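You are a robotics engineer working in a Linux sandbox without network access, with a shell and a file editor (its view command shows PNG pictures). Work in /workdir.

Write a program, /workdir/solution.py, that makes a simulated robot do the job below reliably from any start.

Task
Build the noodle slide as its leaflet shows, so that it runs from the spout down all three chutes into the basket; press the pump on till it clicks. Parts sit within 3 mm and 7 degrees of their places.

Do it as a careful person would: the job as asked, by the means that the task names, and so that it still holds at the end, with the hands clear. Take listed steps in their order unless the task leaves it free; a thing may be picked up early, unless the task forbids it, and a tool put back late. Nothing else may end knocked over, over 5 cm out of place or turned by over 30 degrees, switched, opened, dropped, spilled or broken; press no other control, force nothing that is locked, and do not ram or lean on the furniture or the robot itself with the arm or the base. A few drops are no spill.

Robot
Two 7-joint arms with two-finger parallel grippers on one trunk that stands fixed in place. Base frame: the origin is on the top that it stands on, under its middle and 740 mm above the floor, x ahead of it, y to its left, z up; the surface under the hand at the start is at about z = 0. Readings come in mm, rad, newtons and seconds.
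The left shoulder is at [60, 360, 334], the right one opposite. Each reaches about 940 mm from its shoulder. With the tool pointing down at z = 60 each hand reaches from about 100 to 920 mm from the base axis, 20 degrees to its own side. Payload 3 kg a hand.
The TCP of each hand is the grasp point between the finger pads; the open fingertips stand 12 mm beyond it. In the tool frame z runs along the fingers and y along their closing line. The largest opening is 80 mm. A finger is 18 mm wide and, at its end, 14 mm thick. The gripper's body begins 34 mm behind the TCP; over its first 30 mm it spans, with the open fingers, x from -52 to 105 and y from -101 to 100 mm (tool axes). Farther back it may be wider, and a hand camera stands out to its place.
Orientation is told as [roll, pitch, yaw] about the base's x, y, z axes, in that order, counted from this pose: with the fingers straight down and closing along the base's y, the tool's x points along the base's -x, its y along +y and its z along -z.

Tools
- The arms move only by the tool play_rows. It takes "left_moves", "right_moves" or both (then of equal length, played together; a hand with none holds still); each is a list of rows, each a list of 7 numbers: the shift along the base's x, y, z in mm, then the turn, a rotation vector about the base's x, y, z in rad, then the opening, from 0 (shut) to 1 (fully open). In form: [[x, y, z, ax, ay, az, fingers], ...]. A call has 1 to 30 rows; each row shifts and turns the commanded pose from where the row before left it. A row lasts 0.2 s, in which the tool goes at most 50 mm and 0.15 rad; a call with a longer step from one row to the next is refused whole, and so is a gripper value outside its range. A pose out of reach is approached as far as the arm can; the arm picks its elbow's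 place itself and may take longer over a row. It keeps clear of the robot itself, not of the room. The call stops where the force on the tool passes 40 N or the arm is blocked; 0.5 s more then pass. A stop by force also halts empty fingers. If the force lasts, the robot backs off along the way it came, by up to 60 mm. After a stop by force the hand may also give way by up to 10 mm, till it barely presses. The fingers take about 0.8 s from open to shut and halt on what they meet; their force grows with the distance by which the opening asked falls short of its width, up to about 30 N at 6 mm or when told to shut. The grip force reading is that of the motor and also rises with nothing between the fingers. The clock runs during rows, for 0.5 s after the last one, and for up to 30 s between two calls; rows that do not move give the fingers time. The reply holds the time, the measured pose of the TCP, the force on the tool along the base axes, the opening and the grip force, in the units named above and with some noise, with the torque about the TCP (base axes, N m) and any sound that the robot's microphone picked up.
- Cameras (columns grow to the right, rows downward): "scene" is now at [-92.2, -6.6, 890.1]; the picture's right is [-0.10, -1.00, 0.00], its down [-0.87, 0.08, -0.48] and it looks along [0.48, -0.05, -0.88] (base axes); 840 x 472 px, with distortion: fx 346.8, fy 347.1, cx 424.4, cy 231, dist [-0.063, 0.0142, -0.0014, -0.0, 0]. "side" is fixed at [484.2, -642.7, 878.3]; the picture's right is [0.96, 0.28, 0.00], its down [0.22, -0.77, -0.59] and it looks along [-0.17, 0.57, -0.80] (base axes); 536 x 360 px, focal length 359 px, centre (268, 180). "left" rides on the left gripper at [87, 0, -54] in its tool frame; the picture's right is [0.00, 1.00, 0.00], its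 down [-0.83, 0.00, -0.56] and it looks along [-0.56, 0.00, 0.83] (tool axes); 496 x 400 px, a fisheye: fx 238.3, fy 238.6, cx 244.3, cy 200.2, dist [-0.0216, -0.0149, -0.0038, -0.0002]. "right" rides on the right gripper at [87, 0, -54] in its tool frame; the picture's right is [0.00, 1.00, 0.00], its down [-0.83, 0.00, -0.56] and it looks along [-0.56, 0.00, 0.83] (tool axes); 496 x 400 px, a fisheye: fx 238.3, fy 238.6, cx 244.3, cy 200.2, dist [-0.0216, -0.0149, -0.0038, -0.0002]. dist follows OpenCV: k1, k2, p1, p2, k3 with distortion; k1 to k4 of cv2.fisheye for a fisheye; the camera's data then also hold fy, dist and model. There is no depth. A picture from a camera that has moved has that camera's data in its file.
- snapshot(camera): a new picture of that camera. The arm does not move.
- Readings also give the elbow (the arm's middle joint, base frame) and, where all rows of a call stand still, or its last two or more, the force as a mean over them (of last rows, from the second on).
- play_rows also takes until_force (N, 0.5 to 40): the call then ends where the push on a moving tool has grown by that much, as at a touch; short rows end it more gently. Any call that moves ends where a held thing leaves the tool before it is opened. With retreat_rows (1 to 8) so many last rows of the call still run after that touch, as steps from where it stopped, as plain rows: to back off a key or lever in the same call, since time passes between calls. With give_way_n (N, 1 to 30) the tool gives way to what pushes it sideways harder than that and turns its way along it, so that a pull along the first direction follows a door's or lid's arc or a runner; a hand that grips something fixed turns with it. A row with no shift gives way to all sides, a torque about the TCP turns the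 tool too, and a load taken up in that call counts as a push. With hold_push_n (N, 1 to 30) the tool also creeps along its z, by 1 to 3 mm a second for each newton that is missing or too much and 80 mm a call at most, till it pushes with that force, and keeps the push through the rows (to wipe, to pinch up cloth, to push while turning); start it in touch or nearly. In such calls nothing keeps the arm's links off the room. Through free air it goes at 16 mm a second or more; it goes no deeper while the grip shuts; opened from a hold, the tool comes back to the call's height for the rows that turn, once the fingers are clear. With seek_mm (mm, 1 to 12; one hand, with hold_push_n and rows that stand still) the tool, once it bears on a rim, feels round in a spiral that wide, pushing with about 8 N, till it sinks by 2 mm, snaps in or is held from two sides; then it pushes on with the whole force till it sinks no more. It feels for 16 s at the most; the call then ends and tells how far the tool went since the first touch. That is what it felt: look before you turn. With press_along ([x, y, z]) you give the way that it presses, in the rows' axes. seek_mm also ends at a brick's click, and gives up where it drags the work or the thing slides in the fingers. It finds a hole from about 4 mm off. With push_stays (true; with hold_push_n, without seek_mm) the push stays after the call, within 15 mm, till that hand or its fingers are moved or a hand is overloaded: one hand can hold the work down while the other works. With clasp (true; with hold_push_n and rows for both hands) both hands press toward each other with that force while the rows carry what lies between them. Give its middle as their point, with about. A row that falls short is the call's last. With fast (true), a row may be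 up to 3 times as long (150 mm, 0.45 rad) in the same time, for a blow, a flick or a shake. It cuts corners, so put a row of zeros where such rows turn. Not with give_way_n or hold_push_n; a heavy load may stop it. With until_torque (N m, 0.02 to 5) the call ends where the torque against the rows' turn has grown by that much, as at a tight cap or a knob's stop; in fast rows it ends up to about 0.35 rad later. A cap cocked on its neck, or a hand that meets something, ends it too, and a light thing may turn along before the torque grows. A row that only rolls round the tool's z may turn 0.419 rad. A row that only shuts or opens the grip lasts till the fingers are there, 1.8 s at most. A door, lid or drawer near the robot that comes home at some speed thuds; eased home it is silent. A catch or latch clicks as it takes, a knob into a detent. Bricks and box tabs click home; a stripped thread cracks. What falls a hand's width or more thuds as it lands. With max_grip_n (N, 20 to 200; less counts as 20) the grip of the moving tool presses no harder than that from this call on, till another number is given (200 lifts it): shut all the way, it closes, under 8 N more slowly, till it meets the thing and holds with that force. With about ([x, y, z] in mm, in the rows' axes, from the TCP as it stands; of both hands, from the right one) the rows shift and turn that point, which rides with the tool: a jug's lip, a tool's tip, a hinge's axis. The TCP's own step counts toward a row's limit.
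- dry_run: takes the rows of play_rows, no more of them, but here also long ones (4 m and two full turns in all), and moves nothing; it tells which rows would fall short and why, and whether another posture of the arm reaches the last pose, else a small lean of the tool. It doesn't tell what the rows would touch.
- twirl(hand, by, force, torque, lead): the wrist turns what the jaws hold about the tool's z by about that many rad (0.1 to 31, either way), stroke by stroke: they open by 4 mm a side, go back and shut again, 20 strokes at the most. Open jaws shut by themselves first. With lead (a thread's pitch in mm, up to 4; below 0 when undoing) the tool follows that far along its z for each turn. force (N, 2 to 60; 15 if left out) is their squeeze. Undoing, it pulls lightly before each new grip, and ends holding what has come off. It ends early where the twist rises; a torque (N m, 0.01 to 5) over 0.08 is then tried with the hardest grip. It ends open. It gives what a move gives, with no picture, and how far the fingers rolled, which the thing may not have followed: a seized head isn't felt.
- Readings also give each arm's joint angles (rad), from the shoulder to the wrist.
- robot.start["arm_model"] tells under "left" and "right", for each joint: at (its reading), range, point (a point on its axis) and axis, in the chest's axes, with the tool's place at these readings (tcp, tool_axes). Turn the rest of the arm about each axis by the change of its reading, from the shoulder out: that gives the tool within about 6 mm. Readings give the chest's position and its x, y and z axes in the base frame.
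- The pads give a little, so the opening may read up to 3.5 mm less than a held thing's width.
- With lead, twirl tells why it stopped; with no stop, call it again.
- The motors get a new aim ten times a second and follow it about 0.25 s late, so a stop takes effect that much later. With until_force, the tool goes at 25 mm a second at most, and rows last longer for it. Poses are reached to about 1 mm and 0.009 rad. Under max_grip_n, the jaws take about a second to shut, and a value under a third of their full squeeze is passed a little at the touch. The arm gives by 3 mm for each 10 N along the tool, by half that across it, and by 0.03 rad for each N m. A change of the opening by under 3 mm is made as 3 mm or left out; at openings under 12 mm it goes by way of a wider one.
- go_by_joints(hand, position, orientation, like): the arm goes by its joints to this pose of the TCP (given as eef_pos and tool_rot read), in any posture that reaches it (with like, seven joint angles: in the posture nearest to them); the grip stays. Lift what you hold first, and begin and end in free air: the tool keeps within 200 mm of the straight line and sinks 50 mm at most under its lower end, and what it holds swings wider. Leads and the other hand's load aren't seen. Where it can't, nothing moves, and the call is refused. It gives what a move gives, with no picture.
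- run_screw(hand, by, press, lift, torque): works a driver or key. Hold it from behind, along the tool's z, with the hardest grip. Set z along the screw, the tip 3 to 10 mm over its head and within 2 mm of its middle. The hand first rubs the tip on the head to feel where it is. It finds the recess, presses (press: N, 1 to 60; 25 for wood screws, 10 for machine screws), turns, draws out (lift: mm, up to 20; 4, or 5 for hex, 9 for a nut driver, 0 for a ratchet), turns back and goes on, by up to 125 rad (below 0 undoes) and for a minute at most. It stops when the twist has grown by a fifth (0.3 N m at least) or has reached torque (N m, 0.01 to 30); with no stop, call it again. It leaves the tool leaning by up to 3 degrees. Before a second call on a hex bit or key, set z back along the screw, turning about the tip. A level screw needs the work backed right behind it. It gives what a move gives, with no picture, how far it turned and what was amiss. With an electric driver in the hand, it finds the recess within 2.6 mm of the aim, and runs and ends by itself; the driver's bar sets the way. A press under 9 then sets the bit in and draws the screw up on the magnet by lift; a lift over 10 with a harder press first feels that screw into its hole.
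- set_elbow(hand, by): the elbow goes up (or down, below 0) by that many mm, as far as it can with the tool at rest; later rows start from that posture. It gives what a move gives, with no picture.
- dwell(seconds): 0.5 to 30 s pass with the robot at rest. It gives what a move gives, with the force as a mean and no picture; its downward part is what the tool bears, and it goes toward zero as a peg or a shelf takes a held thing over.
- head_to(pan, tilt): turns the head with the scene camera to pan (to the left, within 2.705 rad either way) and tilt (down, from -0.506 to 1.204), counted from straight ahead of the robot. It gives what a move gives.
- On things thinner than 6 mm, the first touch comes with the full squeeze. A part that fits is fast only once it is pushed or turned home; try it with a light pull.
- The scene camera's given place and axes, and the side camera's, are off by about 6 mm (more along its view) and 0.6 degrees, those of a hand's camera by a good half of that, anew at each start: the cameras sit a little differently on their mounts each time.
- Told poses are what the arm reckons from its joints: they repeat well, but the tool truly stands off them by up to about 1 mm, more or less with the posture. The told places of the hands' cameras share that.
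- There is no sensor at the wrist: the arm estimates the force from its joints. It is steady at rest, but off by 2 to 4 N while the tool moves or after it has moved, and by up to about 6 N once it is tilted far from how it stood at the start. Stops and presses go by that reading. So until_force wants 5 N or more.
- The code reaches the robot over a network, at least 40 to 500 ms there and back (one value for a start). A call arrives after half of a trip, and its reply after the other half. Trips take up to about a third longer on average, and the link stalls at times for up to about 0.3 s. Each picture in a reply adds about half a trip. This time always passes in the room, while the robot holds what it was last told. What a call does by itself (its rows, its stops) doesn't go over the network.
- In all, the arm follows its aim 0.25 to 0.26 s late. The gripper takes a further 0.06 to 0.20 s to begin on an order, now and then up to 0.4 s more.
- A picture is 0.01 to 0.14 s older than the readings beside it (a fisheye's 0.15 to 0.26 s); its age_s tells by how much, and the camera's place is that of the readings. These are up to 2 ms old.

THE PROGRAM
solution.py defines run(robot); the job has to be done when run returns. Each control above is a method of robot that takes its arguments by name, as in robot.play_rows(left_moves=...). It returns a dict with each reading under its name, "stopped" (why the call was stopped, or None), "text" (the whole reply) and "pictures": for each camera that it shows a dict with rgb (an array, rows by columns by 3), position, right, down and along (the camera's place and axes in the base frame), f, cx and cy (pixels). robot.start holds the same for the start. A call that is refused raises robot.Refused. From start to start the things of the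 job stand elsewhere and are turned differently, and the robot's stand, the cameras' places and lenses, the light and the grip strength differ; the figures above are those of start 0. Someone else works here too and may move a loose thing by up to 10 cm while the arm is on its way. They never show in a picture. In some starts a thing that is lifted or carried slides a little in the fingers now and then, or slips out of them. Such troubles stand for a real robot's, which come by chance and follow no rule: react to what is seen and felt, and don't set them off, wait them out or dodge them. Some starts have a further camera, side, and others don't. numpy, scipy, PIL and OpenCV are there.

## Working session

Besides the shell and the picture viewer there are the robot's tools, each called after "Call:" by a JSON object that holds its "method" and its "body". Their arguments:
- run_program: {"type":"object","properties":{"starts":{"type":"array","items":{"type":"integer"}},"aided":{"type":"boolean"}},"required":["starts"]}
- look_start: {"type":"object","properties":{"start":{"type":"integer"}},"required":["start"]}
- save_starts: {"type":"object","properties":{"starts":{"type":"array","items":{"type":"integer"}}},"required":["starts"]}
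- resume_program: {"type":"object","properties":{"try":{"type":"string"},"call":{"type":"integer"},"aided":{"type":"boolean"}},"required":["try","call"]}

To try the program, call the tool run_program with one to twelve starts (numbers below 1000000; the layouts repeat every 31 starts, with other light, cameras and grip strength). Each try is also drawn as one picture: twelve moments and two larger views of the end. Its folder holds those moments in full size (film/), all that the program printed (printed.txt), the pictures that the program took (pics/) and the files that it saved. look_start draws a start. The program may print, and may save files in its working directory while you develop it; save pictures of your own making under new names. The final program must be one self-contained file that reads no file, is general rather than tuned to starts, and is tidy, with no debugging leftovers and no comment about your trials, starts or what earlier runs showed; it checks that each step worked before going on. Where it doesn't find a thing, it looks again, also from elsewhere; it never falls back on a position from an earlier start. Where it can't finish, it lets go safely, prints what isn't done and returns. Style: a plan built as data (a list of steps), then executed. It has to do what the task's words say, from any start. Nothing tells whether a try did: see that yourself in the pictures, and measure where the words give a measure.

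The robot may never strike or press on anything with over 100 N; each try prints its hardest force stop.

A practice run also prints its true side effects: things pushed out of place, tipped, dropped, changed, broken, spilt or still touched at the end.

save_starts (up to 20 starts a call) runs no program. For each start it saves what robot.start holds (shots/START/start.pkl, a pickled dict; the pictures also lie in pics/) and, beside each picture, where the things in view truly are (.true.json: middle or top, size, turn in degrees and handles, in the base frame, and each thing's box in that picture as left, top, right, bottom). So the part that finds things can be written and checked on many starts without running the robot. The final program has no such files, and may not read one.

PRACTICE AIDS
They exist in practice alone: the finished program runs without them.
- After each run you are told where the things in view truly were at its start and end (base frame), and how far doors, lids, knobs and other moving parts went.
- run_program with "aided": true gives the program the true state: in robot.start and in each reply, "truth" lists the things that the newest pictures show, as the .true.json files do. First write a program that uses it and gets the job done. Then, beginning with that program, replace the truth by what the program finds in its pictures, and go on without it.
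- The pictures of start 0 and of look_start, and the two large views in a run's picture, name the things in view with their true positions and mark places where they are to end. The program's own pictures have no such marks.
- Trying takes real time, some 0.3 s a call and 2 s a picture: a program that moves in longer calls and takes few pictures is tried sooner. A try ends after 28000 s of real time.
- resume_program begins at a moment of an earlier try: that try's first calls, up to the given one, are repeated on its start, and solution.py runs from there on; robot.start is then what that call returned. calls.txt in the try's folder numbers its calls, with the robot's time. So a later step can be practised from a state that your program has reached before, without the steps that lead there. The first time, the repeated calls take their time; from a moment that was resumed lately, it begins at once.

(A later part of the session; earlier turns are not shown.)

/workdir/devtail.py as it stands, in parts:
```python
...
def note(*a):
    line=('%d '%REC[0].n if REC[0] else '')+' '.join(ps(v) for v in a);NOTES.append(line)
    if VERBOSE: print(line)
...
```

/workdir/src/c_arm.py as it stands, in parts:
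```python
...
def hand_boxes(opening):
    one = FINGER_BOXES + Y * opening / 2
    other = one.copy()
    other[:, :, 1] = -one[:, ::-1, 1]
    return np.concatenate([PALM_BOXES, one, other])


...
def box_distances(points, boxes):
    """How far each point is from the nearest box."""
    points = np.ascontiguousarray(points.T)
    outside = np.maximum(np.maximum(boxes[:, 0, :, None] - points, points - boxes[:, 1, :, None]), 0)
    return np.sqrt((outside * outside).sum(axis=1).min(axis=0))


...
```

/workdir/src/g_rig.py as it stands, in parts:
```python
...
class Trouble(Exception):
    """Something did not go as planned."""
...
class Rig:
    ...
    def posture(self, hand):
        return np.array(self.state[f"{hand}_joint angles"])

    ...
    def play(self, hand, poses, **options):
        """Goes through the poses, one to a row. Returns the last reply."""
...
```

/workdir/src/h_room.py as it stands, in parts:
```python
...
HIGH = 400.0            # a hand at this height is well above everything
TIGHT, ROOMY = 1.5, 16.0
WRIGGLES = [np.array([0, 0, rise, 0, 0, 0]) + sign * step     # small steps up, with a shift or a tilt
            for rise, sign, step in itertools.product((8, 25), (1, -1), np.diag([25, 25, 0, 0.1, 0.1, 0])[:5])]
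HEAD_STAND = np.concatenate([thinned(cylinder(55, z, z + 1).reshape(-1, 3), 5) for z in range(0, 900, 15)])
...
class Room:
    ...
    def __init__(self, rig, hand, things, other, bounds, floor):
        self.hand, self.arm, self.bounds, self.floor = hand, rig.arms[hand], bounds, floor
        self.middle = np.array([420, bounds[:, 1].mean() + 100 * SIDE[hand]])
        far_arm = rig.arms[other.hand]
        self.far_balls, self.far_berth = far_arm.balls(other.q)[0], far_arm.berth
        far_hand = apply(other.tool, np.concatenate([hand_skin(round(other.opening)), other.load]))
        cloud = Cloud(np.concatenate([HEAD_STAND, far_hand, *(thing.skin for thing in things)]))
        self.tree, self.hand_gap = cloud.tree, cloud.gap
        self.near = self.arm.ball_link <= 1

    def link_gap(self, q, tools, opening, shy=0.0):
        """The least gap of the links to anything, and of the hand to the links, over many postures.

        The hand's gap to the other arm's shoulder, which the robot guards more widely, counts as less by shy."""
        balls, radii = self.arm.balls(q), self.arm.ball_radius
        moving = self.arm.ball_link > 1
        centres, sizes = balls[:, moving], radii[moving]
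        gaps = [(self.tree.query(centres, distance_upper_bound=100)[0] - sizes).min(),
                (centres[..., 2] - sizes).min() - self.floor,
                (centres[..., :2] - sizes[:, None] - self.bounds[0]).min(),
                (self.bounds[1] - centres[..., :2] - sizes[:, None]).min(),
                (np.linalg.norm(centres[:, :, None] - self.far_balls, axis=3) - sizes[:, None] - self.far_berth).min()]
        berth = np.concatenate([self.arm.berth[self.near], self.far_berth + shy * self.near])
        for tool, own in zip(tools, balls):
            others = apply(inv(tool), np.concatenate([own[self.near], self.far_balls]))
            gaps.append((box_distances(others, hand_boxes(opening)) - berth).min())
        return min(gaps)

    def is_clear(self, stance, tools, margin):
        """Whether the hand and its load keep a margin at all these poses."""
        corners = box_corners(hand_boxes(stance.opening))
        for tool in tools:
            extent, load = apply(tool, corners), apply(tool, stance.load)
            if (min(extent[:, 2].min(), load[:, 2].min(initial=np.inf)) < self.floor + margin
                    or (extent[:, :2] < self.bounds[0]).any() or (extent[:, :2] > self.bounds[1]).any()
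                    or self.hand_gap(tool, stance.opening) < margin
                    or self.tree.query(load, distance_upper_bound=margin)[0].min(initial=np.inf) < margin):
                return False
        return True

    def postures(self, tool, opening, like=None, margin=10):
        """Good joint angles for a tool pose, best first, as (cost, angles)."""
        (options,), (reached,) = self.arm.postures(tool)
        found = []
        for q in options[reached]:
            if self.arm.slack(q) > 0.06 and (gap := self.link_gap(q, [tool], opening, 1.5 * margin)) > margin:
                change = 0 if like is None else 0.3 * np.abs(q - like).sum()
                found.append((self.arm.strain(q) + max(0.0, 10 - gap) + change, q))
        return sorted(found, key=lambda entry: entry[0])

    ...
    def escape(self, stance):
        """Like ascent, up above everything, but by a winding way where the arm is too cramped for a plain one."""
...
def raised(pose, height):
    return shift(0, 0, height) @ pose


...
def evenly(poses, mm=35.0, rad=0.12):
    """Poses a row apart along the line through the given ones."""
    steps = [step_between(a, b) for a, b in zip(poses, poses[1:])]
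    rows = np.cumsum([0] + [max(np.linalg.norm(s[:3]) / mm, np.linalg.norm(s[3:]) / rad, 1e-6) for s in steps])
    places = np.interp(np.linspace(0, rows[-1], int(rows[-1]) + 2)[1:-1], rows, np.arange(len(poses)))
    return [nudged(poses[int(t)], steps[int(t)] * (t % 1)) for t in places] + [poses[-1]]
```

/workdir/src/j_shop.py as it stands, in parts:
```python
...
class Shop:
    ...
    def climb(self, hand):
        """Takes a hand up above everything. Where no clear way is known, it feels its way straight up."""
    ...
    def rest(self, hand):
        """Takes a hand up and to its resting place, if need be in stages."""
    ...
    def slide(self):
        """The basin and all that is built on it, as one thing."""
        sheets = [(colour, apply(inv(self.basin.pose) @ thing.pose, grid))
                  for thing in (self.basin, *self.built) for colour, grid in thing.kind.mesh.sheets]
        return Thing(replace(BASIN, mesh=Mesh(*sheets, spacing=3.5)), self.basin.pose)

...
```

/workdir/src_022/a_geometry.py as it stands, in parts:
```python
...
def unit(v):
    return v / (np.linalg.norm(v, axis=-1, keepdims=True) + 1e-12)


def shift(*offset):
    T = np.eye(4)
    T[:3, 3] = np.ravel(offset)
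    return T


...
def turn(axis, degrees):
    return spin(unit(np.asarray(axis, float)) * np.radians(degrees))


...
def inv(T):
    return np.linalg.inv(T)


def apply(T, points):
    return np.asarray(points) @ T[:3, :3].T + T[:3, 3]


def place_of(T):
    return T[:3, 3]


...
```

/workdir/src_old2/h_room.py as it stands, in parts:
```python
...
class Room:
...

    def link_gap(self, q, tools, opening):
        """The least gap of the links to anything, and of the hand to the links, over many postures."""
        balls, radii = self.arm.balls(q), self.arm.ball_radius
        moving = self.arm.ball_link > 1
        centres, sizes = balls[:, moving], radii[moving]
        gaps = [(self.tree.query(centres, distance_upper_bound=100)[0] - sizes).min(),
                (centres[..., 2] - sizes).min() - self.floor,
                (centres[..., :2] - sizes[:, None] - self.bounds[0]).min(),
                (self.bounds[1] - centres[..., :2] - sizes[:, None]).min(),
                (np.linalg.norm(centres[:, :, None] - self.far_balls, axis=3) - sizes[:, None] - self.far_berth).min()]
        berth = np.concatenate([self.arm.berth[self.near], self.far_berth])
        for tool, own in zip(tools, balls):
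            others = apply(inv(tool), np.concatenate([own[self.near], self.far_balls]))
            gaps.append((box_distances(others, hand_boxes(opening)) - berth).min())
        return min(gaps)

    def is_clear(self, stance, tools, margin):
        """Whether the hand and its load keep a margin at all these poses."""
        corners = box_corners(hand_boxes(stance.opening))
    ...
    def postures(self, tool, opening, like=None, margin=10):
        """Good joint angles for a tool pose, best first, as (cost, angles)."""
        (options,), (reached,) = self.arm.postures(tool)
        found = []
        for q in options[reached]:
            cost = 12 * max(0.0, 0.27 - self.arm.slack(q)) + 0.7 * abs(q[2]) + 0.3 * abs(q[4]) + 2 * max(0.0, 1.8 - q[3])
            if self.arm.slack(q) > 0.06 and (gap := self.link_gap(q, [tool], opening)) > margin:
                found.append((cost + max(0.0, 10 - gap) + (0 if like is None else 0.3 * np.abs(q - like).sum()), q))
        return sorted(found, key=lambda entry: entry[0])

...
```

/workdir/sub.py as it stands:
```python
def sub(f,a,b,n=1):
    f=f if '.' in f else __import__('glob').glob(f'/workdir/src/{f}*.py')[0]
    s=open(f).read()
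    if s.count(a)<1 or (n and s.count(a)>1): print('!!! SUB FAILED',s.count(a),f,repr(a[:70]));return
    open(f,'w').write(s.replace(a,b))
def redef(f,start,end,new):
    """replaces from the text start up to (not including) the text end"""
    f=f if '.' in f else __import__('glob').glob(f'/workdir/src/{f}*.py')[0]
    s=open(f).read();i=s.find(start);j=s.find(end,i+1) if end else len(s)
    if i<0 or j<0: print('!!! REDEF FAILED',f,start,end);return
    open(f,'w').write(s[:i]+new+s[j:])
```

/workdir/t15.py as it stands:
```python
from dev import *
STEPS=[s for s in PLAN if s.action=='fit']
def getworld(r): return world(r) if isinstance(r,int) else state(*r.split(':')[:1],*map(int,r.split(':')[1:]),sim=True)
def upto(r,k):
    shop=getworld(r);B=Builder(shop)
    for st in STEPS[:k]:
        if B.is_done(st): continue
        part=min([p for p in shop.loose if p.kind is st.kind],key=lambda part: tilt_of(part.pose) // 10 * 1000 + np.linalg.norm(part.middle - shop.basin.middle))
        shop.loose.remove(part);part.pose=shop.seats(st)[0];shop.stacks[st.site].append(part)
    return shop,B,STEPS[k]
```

```bash
cd /workdir && cat src/i_plan.py; cat x10.py
```

```text
# ---------------------------------------------------------------------------
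# Choosing grasps, hand-overs and ways
# ---------------------------------------------------------------------------

STAND_OFF = 70.0        # the hand looks at a part from this far before it takes it and after it has left it
LIFT = 55.0
HOVER = PEG_LENGTH + 24.0


@dataclass(eq=False)
class Grasp:
    tool: np.ndarray        # in the part's frame
    width: float
    opening: float          # of the fingers as they come and go
    cost: float = 0.0
    rough: bool = False     # the part may shift as the fingers shut

    @property
    def lean(self):
        return tilt_of(self.tool @ FINGERS_DOWN)


@dataclass
class Pick:
    hand: str
    grasp: Grasp
    q: np.ndarray           # at the stand-off
    lifted: Stance = None
    cost: float = 0.0


@dataclass
class HandOver:
    meeting: np.ndarray     # the part's pose
    giver_q: np.ndarray
    taker: Pick


@dataclass
class Delivery:
    seat: np.ndarray
    q: np.ndarray           # at the hover
    cost: float


@dataclass(frozen=True)
class Effort:
    """How far the planner goes to find a way."""
    fine: bool              # more grasps, with less room to spare
    lean: float             # degrees by which the hand may lean as it sets the part down
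    hand_overs: int
    rough: bool = False     # pinches, in place of the kind's own grasps


EFFORTS = (Effort(False, 55, 0), Effort(False, 55, 1), Effort(True, 55, 0), Effort(True, 55, 1),
           Effort(True, 100, 0), Effort(True, 100, 1))
ASIDE = (Effort(False, 55, 0), Effort(True, 65, 0))     # for setting a part down on the way
ANYHOW = (*ASIDE, Effort(True, 65, 0, rough=True))      # for getting it out of the way


def grasps_of(kind, pose, fine):
    """The grasps of a part, with some closing level however it lies."""
    level = np.degrees(np.arctan2(pose[2, 1], pose[2, 0])) if tilt_of(pose) > 8 else 0.0
    stride, leeway, found = (0.5, 8.0, []) if fine else (1.0, 14.0, [])
    for grip in (grip for grip in kind.grips if fine or grip.cost < AWKWARD):
        bearings = level + np.arange(0, 360, 15 * stride) if grip.all_round else [0]
        pitches = np.interp(np.arange(0, len(grip.pitches) - 0.9, stride), range(len(grip.pitches)), grip.pitches)
        flips = (0,) if grip.all_round and np.allclose(grip.pose[:2, 2:], 0) else (0, 180)
        for pitch, flip in itertools.product(np.unique(wrap(np.append(pitches, -pitches))), flips):
            tool = grip.pose @ turn(Y, pitch) @ turn(Z, flip) @ FINGERS_DOWN @ shift(0, 0, -PAD_MIDDLE)
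            found += [Grasp(turn(Z, b) @ tool, grip.width, grip.width + leeway, grip.cost) for b in bearings]
    return found


def pinches_of(kind, pose):
    """Rough grasps, wherever the part is narrow enough between two even sides."""
    skin, found = apply(pose, kind.mesh.skin), []
    for yaw, pitch, roll in itertools.product(range(0, 360, 12), (0, 15, -15, 30, -30, 45, -45, 57, -57), (0, 20, -20)):
        axes = turn(Z, yaw) @ turn(Y, pitch) @ turn(X, roll) @ FINGERS_DOWN
        x, y, z = (skin @ axes[:3, :3]).T
        for middle in np.arange(x.min(), x.max(), max(6.0, np.ptp(x) / 12)):
            aside, fitting = np.abs(x - middle), []
            for depth in (9, 12, 15, 18, 21, 24):
                tip = z[aside < 9].min() + depth
                within, around = y[(aside < 8) & (z < tip - 1) & (z > tip - 19)], y[(aside < 12) & (z < tip + 3)]
                if len(within) > 8 and np.ptp(within) > max(4, np.ptp(around) - 2) and np.ptp(around) < MAX_OPENING - 12:
                    tool = inv(pose) @ axes @ shift(middle, (around.min() + around.max()) / 2, tip - 12)
                    cost = np.linalg.norm(place_of(tool) - kind.mesh.middle) / 12 + 22 / depth
                    fitting.append(Grasp(tool, np.ptp(within), round(np.ptp(around)) + 10.0, cost, rough=True))
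            fitting = [grasp for grasp in fitting if depth_in_floor(kind, pose, grasp) < 0.7]
            found += fitting[:1] + fitting[1:][-1:]
    return found


@functools.cache
def all_grasps(kind, fine):
    return [grasp for grasp in grasps_of(kind, np.eye(4), fine) if grasp.cost < AWKWARD]


def kept_still(kind, grasp, before, after):
    """The grasp, turned back by as much as a round part is newly seen to be turned about its axis."""
    back = turn(Z, -yaw_of(inv(before) @ after) if kind.round_body else 0)
    return replace(grasp, tool=back @ grasp.tool)


def load_of(kind, grasp):
    return apply(inv(grasp.tool), kind.mesh.sparse_skin)


@functools.cache
def cloud_of(kind):
    return Cloud(kind.mesh.skin)


def fits_round(kind, grasp):
    """Whether the fingers can come down on the part and shut without meeting it elsewhere."""
    gap = cloud_of(kind).gap
    return (gap(grasp.tool, grasp.width + 4) > 0.3
            and all(gap(backed(grasp.tool, d), grasp.opening) > 1.5 for d in (0, 15, 30)))


def depth_in_floor(kind, pose, grasp):
    """By how much the open hand would be too low for what the part rests on."""
    ground = np.clip(apply(pose, kind.mesh.corners)[:, 2].min(), 0, FLOOR)
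    heights = apply(pose @ grasp.tool, box_corners(hand_boxes(grasp.opening)))[:, 2]
    return max(0.0, ground + 2 - heights.min(), FLOOR + 2 - heights[:8 * len(PALM_BOXES)].min())


class Planner:
    """Finds how a part can get from a pose to one of some seats.

    With a goal, these are stops on the way there; for clearing, they are only places out of the way."""

    def __init__(self, shop, part, pose, seats, goal=(), clearing=False):
        self.shop, self.part, self.kind, self.pose = shop, part, part.kind, pose
        self.seats, self.goal, self.clearing = seats, goal, clearing
        self.rooms = {hand: shop.room(hand, without=part, other=shop.resting(OTHER[hand])) for hand in SIDE}
        self.picks, self.seatings = functools.cache(self._picks), functools.cache(self._seatings)
        self.dead_ends = {}

    def leads_on(self, seat):
        if self.goal and id(seat) not in self.dead_ends:
            onward = Planner(self.shop, self.part, seat, self.goal)
            self.dead_ends[id(seat)] = not any(onward.best_pick(effort) for effort in EFFORTS[:2])
        return not self.dead_ends.get(id(seat))

    def has_failed(self, pose):
        return any(np.less(gap_between(pose, bad), within).all() for bad, within in self.shop.failed)

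    def pick_by(self, hand, grasp, margin):
        """How a hand gets to a grasp of the part and lifts it, or None."""
        room, tool, opening = self.rooms[hand], self.pose @ grasp.tool, grasp.opening
        coming = [backed(tool, d) for d in (15, 30, 50, STAND_OFF)]
        going = [raised(tool, z) for z in (20, 40, LIFT)]
        gap = room.hand_gap(tool, opening)
        if (gap < 2 or self.has_failed(tool) or not fits_round(self.kind, grasp)
                or any(room.hand_gap(t, opening) < 2 for t in coming + going)):
            return None
        load = load_of(self.kind, grasp)
        if min(room.tree.query(apply(t, load), distance_upper_bound=FAR)[0].min() for t in going[1:]) < TIGHT:
            return None
        for strain, q in room.postures(tool, opening, margin=margin):
            before, after = room.arm.follow(q, coming), room.arm.follow(q, going)
            if before is not None and after is not None and room.link_gap(before, coming, opening) > 0:
                lifted = Stance(hand, going[-1], after[-1], grasp.width, load)
                across = max(0.0, -SIDE[hand] * tool[1, 3] - 180) / 30
                return Pick(hand, grasp, before[-1], lifted, grasp.cost + strain + across + max(0.0, 12 - gap) / 3)
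        return None

    def _picks(self, hand, fine, rough):
        """Ways for a hand to take the part where it lies."""
        options = []
        for grasp in pinches_of(self.kind, self.pose) if rough else grasps_of(self.kind, self.pose, fine):
            tool = self.pose @ grasp.tool
            tilt, slant = tilt_of(tool @ FINGERS_DOWN), np.degrees(np.arcsin(min(1.0, abs(tool[2, 1]))))
            short = depth_in_floor(self.kind, self.pose, grasp) / -tool[2, 2] if tilt < 62 else np.inf
            if short < 5:
                cost = grasp.cost + tilt / 15 + slant / 20 + short / 3 + (grasp.lean / 15 if grasp.lean < 55 and not rough else 0)
                options.append(replace(grasp, tool=backed(grasp.tool, short), cost=cost))
        picks = (self.pick_by(hand, grasp, 0 if fine else 10) for grasp in sorted(options, key=lambda g: g.cost))
        return list(itertools.islice(filter(None, picks), 150 if fine else 60))

    def standing_off(self, pick):
        return Stance(pick.hand, backed(self.pose @ pick.grasp.tool, STAND_OFF), pick.q, pick.grasp.opening)

    def can_get_to(self, pick):
        return self.rooms[pick.hand].ascent(self.standing_off(pick), HIGH) is not None

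    def _seatings(self, hand, grasp, lean):
        """The seats at which this hand can set the part down and let go, leaning by so many degrees at most."""
        room, opening, found = self.rooms[hand], grasp.opening, []
        for seat in self.seats:
            tool = seat @ grasp.tool
            if tilt_of(tool @ FINGERS_DOWN) > lean:
                continue
            going = [backed(tool, d) for d in (25, 50, STAND_OFF)]
            gap = min(room.hand_gap(t, opening) for t in (tool, raised(tool, 20), raised(tool, HOVER), *going))
            if gap < 3 or depth_in_floor(self.kind, seat, grasp) > 2:
                continue
            for strain, q in room.postures(tool, opening)[:1]:
                before, after = room.arm.follow(q, [raised(tool, HOVER)]), room.arm.follow(q, going)
                if before is not None and after is not None and room.link_gap(after, going, opening) > 0:
                    found.append(Delivery(seat, before[-1], strain + max(0.0, 14 - gap) / 3))
        return found

    def delivery(self, stance, grasp, effort):
        """How the holding hand gets the part to a seat, or None."""
        room = self.rooms[stance.hand]
        options = [replace(option, cost=option.cost + 0.25 * np.abs(option.q - stance.q).max())
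                   for option in self.seatings(stance.hand, grasp, effort.lean) if not self.dead_ends.get(id(option.seat))]
        for option in sorted(options, key=lambda option: option.cost)[:6]:
            tool = option.seat @ grasp.tool
            way = room.path(stance, raised(tool, HOVER), option.q)
            if way and room.arm.follow(way[1].q, [tool, backed(tool, STAND_OFF)]) is not None and self.leads_on(option.seat):
                return option
        return None

    def takers(self, giver, grasp, effort):
        """Grasps by which the other hand can take the part from this one, best first."""
        holding = Cloud(apply(grasp.tool, hand_skin(round(grasp.width))))
        leaving = Cloud(np.concatenate([apply(backed(grasp.tool, d), hand_skin(round(grasp.opening))) for d in (0, 25)]))
        last, options, found = effort.hand_overs == 1, [], []
        for other in all_grasps(self.kind, effort.fine):
            apart = np.degrees(np.arccos(np.clip(other.tool[:3, 2] @ grasp.tool[:3, 2], -1, 1)))
            if apart > 65 and not (last and other.lean > effort.lean - 8):
                options.append((other.cost + last * other.lean / 8 + max(0, 100 - apart) / 20, other))
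        for cost, other in sorted(options, key=lambda entry: entry[0]):
            gap = leaving.gap(other.tool, other.width)
            for d in (0, 20, 45) if gap > 3 else ():
                gap = min(gap, holding.gap(backed(other.tool, d), other.opening))
            if gap > 3 and fits_round(self.kind, other):
                onward = [option.cost for option in self.seatings(OTHER[giver], other, effort.lean)] if last else [0]
                if onward:
                    found.append((cost + max(0.0, 10 - gap) / 2 + min(onward), other))
            if len(found) == 8:
                break
        return [other for _, other in sorted(found, key=lambda entry: entry[0])]

    def meetings(self, giver, grasp, other):
        """Poses of the part at which both hands can hold it, best first, with both arms' angles."""
        arms, side = self.shop.rig.arms, SIDE[giver]
        ahead, back = grasp.tool[:3, 2], other.tool[:3, 2]
        middle = np.clip(self.shop.middle, -100, 100)
        ups = [-back, -back - ahead / 2, -back - ahead]
        if np.linalg.norm(back + ahead) < 0.5:
            ups = [sign * np.cross(grasp.tool[:3, 1], ahead) for sign in (1, -1)]
        poses = []
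        for up, swing in itertools.product(ups, (0, -30, 30, -60, 60)):
            turned = turn(Z, swing - 90 * side) @ inv(frame(ahead - back, up, place_of(grasp.tool)))
            poses += [shift(x, middle + y * side, z) @ turned
                      for x, y, z in itertools.product((300, 400), (-170, 0, 170), (230, 330))]
        poses = np.array(poses)
        costs, angles = poses[:, 2, 3] / 200, []
        for hand, tool in ((giver, grasp.tool), (OTHER[giver], other.tool)):
            q, reached = arms[hand].postures(poses @ tool, (0.0, -0.8, 0.8))
            strain = 12 * np.maximum(0, 0.45 - arms[hand].slack(q)) + 0.5 * np.abs(q[..., 2])
            strain[~reached] = np.inf
            costs = costs + strain.min(axis=1)
            angles.append(q[np.arange(len(q)), strain.argmin(axis=1)])
        return [(poses[k], angles[0][k], angles[1][k]) for k in np.argsort(costs)[:60] if costs[k] < 7]

    def roomy_meetings(self, stance, grasp, other):
        """Those meetings that are well clear of all else, and that the taker can get to."""
        giver, taker = stance.hand, OTHER[stance.hand]
        for meeting, giver_q, taker_q in self.meetings(giver, grasp, other):
            giving = replace(stance, tool=meeting @ grasp.tool, q=giver_q)
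            taking = Stance(taker, meeting @ other.tool, taker_q, other.width, load_of(self.kind, other))
            if self.has_failed(meeting) or not all(self.rooms[s.hand].is_clear(s, [s.tool], FAR - 1) for s in (giving, taking)):
                continue
            room = self.shop.room(taker, without=self.part, other=giving)
            coming = room.arm.follow(taker_q, [backed(taking.tool, d) for d in (35, STAND_OFF)])
            if coming is not None and room.link_gap(taker_q, [taking.tool], other.width) > 15:
                waiting = Stance(taker, backed(taking.tool, STAND_OFF), coming[-1], other.opening)
                if room.ascent(waiting, HIGH):
                    yield HandOver(meeting, giver_q, Pick(taker, other, coming[-1], taking))

    def hand_over(self, stance, grasp, effort):
        """How the holding hand passes the part on, so that it gets to a seat, or None."""
        room, rest = self.rooms[stance.hand], replace(effort, hand_overs=effort.hand_overs - 1)
        for other in self.takers(stance.hand, grasp, effort)[:3]:
            for plan in itertools.islice(self.roomy_meetings(stance, grasp, other), 5):
                giving = plan.meeting @ grasp.tool
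                way = room.path(stance, giving, plan.giver_q)
                if (way and room.arm.follow(way[1].q, [backed(giving, d) for d in (35, STAND_OFF)]) is not None
                        and self.onward(plan.taker.lifted, other, [rest])):
                    return plan
        return None

    def onward(self, stance, grasp, efforts=EFFORTS):
        """What the holding hand is to do next: a delivery, a hand-over or None."""
        plans = ((self.hand_over if effort.hand_overs else self.delivery)(stance, grasp, effort) for effort in efforts)
        return next(filter(None, plans), None)

    def best_pick(self, effort):
        """The best way to take the part that leads on to a seat, or None."""
        picks = sorted((pick for hand in SIDE for pick in self.picks(hand, effort.fine, effort.rough)), key=lambda pick: pick.cost)
        if effort.rough:
            return next((pick for pick in picks[::len(picks) // 25 + 1]
                         if all(map(self.rooms[pick.hand].escape, (pick.lifted, self.standing_off(pick))))), None)
        if effort.hand_overs:
            picks = itertools.islice(filter(self.can_get_to, picks), 30 // effort.hand_overs ** 2)
            return next((pick for pick in picks if self.hand_over(pick.lifted, pick.grasp, effort)), None)
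        least, best = np.inf, None
        for pick in picks:
            found = pick.cost < least - 0.5 and self.delivery(pick.lifted, pick.grasp, effort)
            if found and pick.cost + found.cost < least and self.can_get_to(pick):
                least, best = pick.cost + found.cost, pick
        return best
from dev import *
if not os.path.exists('tmp/met.pkl'):
  E=[]
  for f in sorted(glob.glob('runs/0[12]*/log.pkl')):
    try: S,L,*_=pickle.load(open(f,'rb'))
    except Exception: continue
    for i,(n,k,r) in enumerate(L):
        if isinstance(r,str) or n!='play_rows' or len([a for a in k if 'moves' in a])!=1: continue
        h='left' if 'left_moves' in k else 'right';o=OTHER[h]
        met='meet the other arm' in str({a:b for a,b in r.items() if 'reach' in a})
        if f[5:16]=='016_start11' and met or f[5:8]=='025' and i>30: continue
        T=tool_of(r,h)
        for who in (h,o):
            why=str({a:b for a,b in r.items() if 'reach' in a})
            if who==h and ('meet' in why or 'itself' in why) and not met: print(f[5:17],i,why[60:200]);continue
            if np.linalg.norm(place_of(T)[:2]-ARMS[who].shoulder[:2])<330:
                E.append((f[5:17],i,T,ARMS[who].shoulder,ARMS[who].links(np.array(r[who+'_joint angles']))[0,0,:3,:3]@ARMS[who].axes[1],met and who==o,who==h))
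  pickle.dump(E,open('tmp/met.pkl','wb'))
E=pickle.load(open('tmp/met.pkl','rb'));print(len(E))
for own in (False,):
  F=[e for e in E if e[6]==own];T=np.array([e[2] for e in F]);S=np.array([e[3] for e in F]);A=np.array([e[4] for e in F]);M=np.array([e[5] for e in F]);print(M.sum(),len(F))
  res=[]
  for x,a1,a2,b,c in itertools.product((-20,0,20),(0,40,60,80,100),(0,40,60,80,100),range(60,260,20),(0,20,40,60)):
    P=np.einsum('nij,kj->nki',T[:,:3,:3],np.linspace([x,-a1,-b],[x,a2,-b],9))+T[:,None,:3,3]
    Q=S[:,None]+A[:,None]*np.linspace(-c,c,5)[None,:,None]
    D=np.linalg.norm(P[:,:,None]-Q[:,None],axis=3).min(axis=(1,2))
    res.append((D[M].max()-np.sort(D[~M])[2],x,a1,a2,b,c,D[M].round(),np.sort(D[~M])[:8].round()))
  for r in sorted(res,key=lambda r:r[0])[:6]: print(*r)
```

```bash
cd /workdir && cat > tmp/ed.py <<'EOF'
from sub import *
sub('h_room', '''TIGHT, ROOMY = 1.5, 16.0
''', '''TIGHT, ROOMY = 1.5, 16.0
WRIST, SHOULDER_GUARD = np.array([0, 0, -150.0]), 200.0     # the robot keeps this point so far from the other shoulder
''')
sub('h_room', '''        self.far_balls, self.far_berth = far_arm.balls(other.q)[0], far_arm.berth
''', '''        self.far_balls, self.far_berth, self.far_shoulder = far_arm.balls(other.q)[0], far_arm.berth, far_arm.shoulder
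''')
redef('h_room', '    def link_gap(', '    def is_clear(', '''    def link_gap(self, q, tools, opening):
        """The least gap of the links to anything, and of the hand to the links, over many postures."""
        balls, radii = self.arm.balls(q), self.arm.ball_radius
        moving = self.arm.ball_link > 1
        centres, sizes = balls[:, moving], radii[moving]
        gaps = [(self.tree.query(centres, distance_upper_bound=100)[0] - sizes).min(),
                (centres[..., 2] - sizes).min() - self.floor,
                (centres[..., :2] - sizes[:, None] - self.bounds[0]).min(),
                (self.bounds[1] - centres[..., :2] - sizes[:, None]).min(),
                (np.linalg.norm(centres[:, :, None] - self.far_balls, axis=3) - sizes[:, None] - self.far_berth).min()]
        berth = np.concatenate([self.arm.berth[self.near], self.far_berth])
        for tool, own in zip(tools, balls):
            others = apply(inv(tool), np.concatenate([own[self.near], self.far_balls]))
            gaps.append((box_distances(others, hand_boxes(opening)) - berth).min())
            gaps.append(np.linalg.norm(apply(tool, WRIST) - self.far_shoulder) - SHOULDER_GUARD)
        return min(gaps)

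''')
sub('h_room', 'self.link_gap(q, [tool], opening, 1.5 * margin)', 'self.link_gap(q, [tool], opening)')
EOF
python tmp/ed.py; cat sub.py | head -30; cat t13.py; cat dev.py | head -80; grep -n "def apply" -A4 src/a_geometry.py
```

```text
def sub(f,a,b,n=1):
    f=f if '.' in f else __import__('glob').glob(f'/workdir/src/{f}*.py')[0]
    s=open(f).read()
    if s.count(a)<1 or (n and s.count(a)>1): print('!!! SUB FAILED',s.count(a),f,repr(a[:70]));return
    open(f,'w').write(s.replace(a,b))
def redef(f,start,end,new):
    """replaces from the text start up to (not including) the text end"""
    f=f if '.' in f else __import__('glob').glob(f'/workdir/src/{f}*.py')[0]
    s=open(f).read();i=s.find(start);j=s.find(end,i+1) if end else len(s)
    if i<0 or j<0: print('!!! REDEF FAILED',f,start,end);return
    open(f,'w').write(s[:i]+new+s[j:])
from t15 import *
for r in eval(sys.argv[1]):
    shop=getworld(r);B=Builder(shop);line=str(r)
    for st in STEPS:
        if B.is_done(st): continue
        t0=time.process_time();NOTES.clear()
        try:
            pl,pick=B.choose(st);part=pl.part;e=NOTES[-1].split()[-1] if NOTES else '0'
            if e!='0' or tilt_of(part.pose)>5: line+=' %s:%s%s'%(part.kind.name[:2],pick.hand[0],e)
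            if part not in shop.loose or part.kind is not st.kind: line+='!';part=(shop.lodged() or [p for p in shop.loose if p.kind is st.kind])[0]
        except Trouble as e:
            part=[p for p in shop.loose if p.kind is st.kind][0];line+=' %s%d:FAIL%s'%(st.kind.name[:2],STEPS.index(st),ps(part.pose))
        dt=time.process_time()-t0
        if dt>15: line+='(%s %.0fs)'%(st.kind.name[:2],dt)
        shop.loose.remove(part);part.pose=shop.seats(st)[0];shop.stacks[st.site].append(part)
    print(line,flush=True)
import glob,time,sys
for f in sorted(glob.glob('/workdir/src/[a-w]_*.py')): exec(compile(open(f).read(),f,'exec'))
exec(open('/workdir/devtail.py').read())
import tools
from tools import save,grid,up,log,load,pickle
np.set_printoptions(precision=2,suppress=True,linewidth=200)
_S=load(0);ARMS={h:Arm(_S,h) for h in('left','right')}
def tool_of(s,h):
    T=shift(s[h+'_eef_pos']);T[:3,:3]=Rotation.from_euler('xyz',s[h+'_tool_rot']).as_matrix();return T@FINGERS_DOWN
class Fake:
    Refused=KeyError
    def __init__(s): s.start=_S
    def snapshot(s,camera): return {'pictures':{camera:s.pic}}
def mkviews(L,mounts=None):
    rig=Rig(Fake());V=[]
    if mounts: rig.mounts=mounts
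    for l in L:
        rig.state=l['state'];rig.robot.pic=l['pic'];v=rig.look(l['cam']);v.cam=l['cam'];v.tag=l['tag'];v.tool=rig.tool(v.cam) if v.cam in SIDE else None;V.append(v)
    return V,rig.mounts
def kind_of(name):
    if 'board' in name: return None
    for k in (LEAFLET,BASIN,*PARTS):
        if k.name in name: return k
def mstr(m): return step_between(np.eye(4),m)*[1,1,1,57.3,57.3,57.3]
def ref(s):
    th,M=pickle.load(open('/workdir/ref.pkl','rb'))[s];V,M=mkviews(tools.slog(s),M)
    return [Thing(KN[n],p) for n,p in th],V,M
class Sim:
    """kinematics only"""
    Refused=KeyError
    def __init__(s,start=None):
        s.start=dict(start or _S);s.q={h:np.array(s.start[h+'_joint angles']) for h in SIDE};s.w={h:80. for h in SIDE};s.stop={h:0 for h in SIDE}
        s.cmd={h:tool_of(s.start,h) for h in SIDE};s.n=0
    def reply(s):
        r={'stopped':None,'text':''};s.n+=1
        for h in SIDE:
            T=ARMS[h].tools(s.q[h])[0];r[h+'_eef_pos']=place_of(T);r[h+'_tool_rot']=Rotation.from_matrix((T@FINGERS_DOWN)[:3,:3]).as_euler('xyz')
            r[h+'_joint angles']=s.q[h];r[h+'_grip_width']=s.w[h];r[h+'_wrist_force']=[0,0,0]
        return r
    def play_rows(s,**k):
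        for h in SIDE:
            T=ARMS[h].tools(s.q[h])[0]
            for row in k.get(h+'_moves',[]):
                assert np.linalg.norm(row[:3])<=50 and np.linalg.norm(row[3:6])<=.15,row
                T=nudged(T,np.array(row[:6]));s.q[h]=ARMS[h].solve(s.q[h],T,8)[0][0];s.w[h]=max(row[6]*80,s.stop[h])
        return s.reply()
    def go_by_joints(s,hand,position,orientation,like):
        s.q[hand]=np.array(like);return s.reply()
    def head_to(s,**k): return s.reply()
    def dry_run(s,**k): return {}
def world(run,robot=None):
    if isinstance(run,int): th,M=pickle.load(open('/workdir/ref.pkl','rb'))[run]
    else: th,M=pickle.load(open(glob.glob(f'/workdir/runs/{run}*/world.pkl')[0],'rb'))
    shop=Shop(Rig(robot or Sim()));T=[Thing(KN[n],p) for n,p in th]
    shop.basin=[t for t in T if t.kind is BASIN][0];shop.loose=[t for t in T if t.kind is not BASIN]
    for c in shop.rig.mounts: shop.rig.mounts[c][:]=M[c]
    shop.floor=FLOOR
    if not robot:
        for h in SIDE: shop.rest(h)
    return shop
class Replay:
    def __init__(s,run):
        s.start,s.log,s.n0=(*pickle.load(open(glob.glob(f'/workdir/runs/{run}*/log.pkl')[0],'rb')),0)[:3];s.n=0;REC[0]=s
    class Refused(Exception): pass
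    def __getattr__(s,name):
        def call(**k):
            if s.n>=len(s.log): raise SystemExit('log ends')
            n,kk,r=s.log[s.n];s.n+=1
            if n!=name: raise SystemExit(f'diverged at {s.n}: {name} for {n}')
            if isinstance(r,str): raise s.Refused(r)
            return r
        return call
def logviews(run,mounts=None):
    """call number -> view"""
    R=Replay(run);rig=Rig(Fake());rig.state=dict(R.start);V={};REC[0]=None
    if mounts: rig.mounts=mounts
    for i,(n,k,rep) in enumerate(R.log,1+R.n0):
        if n=='snapshot':
            rig.robot.pic=rep['pictures'][k['camera']];V[i]=v=rig.look(k['camera']);v.cam=k['camera'];v.state=dict(rig.state);v.age=rig.robot.pic['age_s']
            v.tool=rig.tool(v.cam) if v.cam in SIDE else None
54:def apply(T, points):
55-    return np.asarray(points) @ T[:3, :3].T + T[:3, 3]
56-
57-
58-def place_of(T):
```

```bash
cd /workdir && cat > tmp/ed.py <<'EOF'
from sub import *
redef('j_shop', '    def climb(', '    def rest(', '''    def climb(self, hand):
        """Takes a hand up above everything. Where no clear way is known, it feels its way up."""
        rig = self.rig
        for _ in range(3):
            if rig.tool(hand)[2, 3] < HIGH - 10 and (way := self.room(hand).escape(self.stance(hand))):
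                rig.play(hand, way[0])
            if rig.tool(hand)[2, 3] < HIGH - 70:
                note("   blind climb", hand, rig.tool(hand), rig.posture(hand))  #DEV
                rig.slide(hand, raised(rig.tool(hand), HIGH - rig.tool(hand)[2, 3]), 5, until_force=15)
            if rig.tool(hand)[2, 3] > HIGH / 2:
                return
            self.sidestep(hand)
        raise Trouble(f"the {hand} hand can't get up")

    def sidestep(self, hand):
        """Moves a hand a little away from the nearest shoulder, where the robot may hold it back."""
        room, stance = self.room(hand), self.stance(hand)
        away = min((place_of(stance.tool) - arm.shoulder for arm in self.rig.arms.values()), key=np.linalg.norm)
        for swing in (0, 40, -40, 75, -75):
            goal = shift(apply(turn(Z, swing), 40 * unit(away * (X + Y)))) @ stance.tool
            if room.is_clear(stance, evenly([stance.tool, goal], 10), TIGHT):
                self.rig.slide(hand, goal, 5, until_force=10)
                return

''')
EOF
python tmp/ed.py; export OMP_NUM_THREADS=1 OPENBLAS_NUM_THREADS=1; (timeout 550 python t13.py "[0,3,6,24]" > tmp/o1.txt 2>&1 &  timeout 550 python t13.py "['022_start100:113',5,9,11,14]" > tmp/o2.txt 2>&1; wait); cat tmp/o1.txt tmp/o2.txt
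```

```text
0 pu:r1 jo:r4 jo:l3 ch:l1
3 pu:l3 jo:r1 jo:r3 sp:l3
6 di:l1 pu:l1 jo:r1 jo:l1 jo:l1 jo:r1 sp:l0
24 pu:r3 jo:l1 jo:r1 jo:l3 jo:r5(jo 18s) jo:l1
022_start100:113 pu:l3 jo:r1
5 pu:r1 ch:l2
9 ba:r0 pu:l1 jo:l1 jo:r3 jo:r3
11 ba:r0 pu:l1
14 pu:l1 jo:r1 ch:l0
```

```bash
cd /workdir && export OMP_NUM_THREADS=1 OPENBLAS_NUM_THREADS=1; cat t37.py; ls runs | tail -30 | tr '\n' ' '; df -h . | tail -1
```

```text
# offline survey on logged pictures
from dev import *
def surveyviews(run):
    if isinstance(run,int): V,M=mkviews(tools.slog(run));return V,M
    rig=Rig(Fake());V=logviews(run,rig.mounts);n=min(pickle.load(open(glob.glob(f'runs/{run}*/states.pkl')[0],'rb'))[0])
    return [v for k,v in V.items() if k<=n],rig.mounts
def offsurvey(run):
    V,M=surveyviews(run);shop=Shop(Rig(Sim()));shop.rig.mounts=M
    scene=[v for v in V if v.cam=='scene'][-1];views=[v for v in V if v.cam in SIDE][:14]
    shop.basin=find(BASIN,[scene],[],(200,-300),(520,450),1)[0][1]
    shop.basin=best_fit(BASIN,[shop.basin.pose,shop.basin.pose@turn(Z,180)],views,[],(14,10,7,5))[1]
    shop.calibrate(views,(12,9,7,5,4,3,2,2));shop.find_missing(views,CERTAIN);shop.calibrate(views,(3,2,2))
    return shop,views
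def compare(shop,s):
    T=tools.truth(s%31);out=[]
    for t in shop.loose:
        c=[np.array(x['centre']) for x in T if kind_of(x['name']) is t.kind];C=apply(t.pose,t.kind.mesh.corners);m=(C.min(0)+C.max(0))/2
        d=min([np.linalg.norm(x-m) for x in c] or [0]);L=likeness(t,t.views,shop.things(t))
        out.append('%s%s%.2f'%(t.kind.name[:2],'' if d<6 else '[off %.0f]'%d,L)+('' if tilt_of(t.pose)<1 else '/t%.0f'%tilt_of(t.pose)))
    return ' '.join(out)+' missing '+str([k.name for k in (LEAFLET,*PARTS) if shop.missing(k)])
if __name__=='__main__':
  for run,s in eval(sys.argv[1]):
    t0=time.process_time();shop,views=offsurvey(run);print(run,compare(shop,s),'%.0fs'%(time.process_time()-t0),flush=True)
013_start11 014_start11 015_start11 016_start11 017_start11 018_start36 019_start5 020_start32 020_start35 020_start42 020_start44 020_start58 020_start67 021_start5 022_start100 022_start101 022_start102 022_start103 022_start104 022_start93 022_start94 022_start95 022_start96 022_start97 022_start98 022_start99 023_start93 024_start98 025_start100 026_start100 /dev/vda        252G  4.2G   77G   6% /
```

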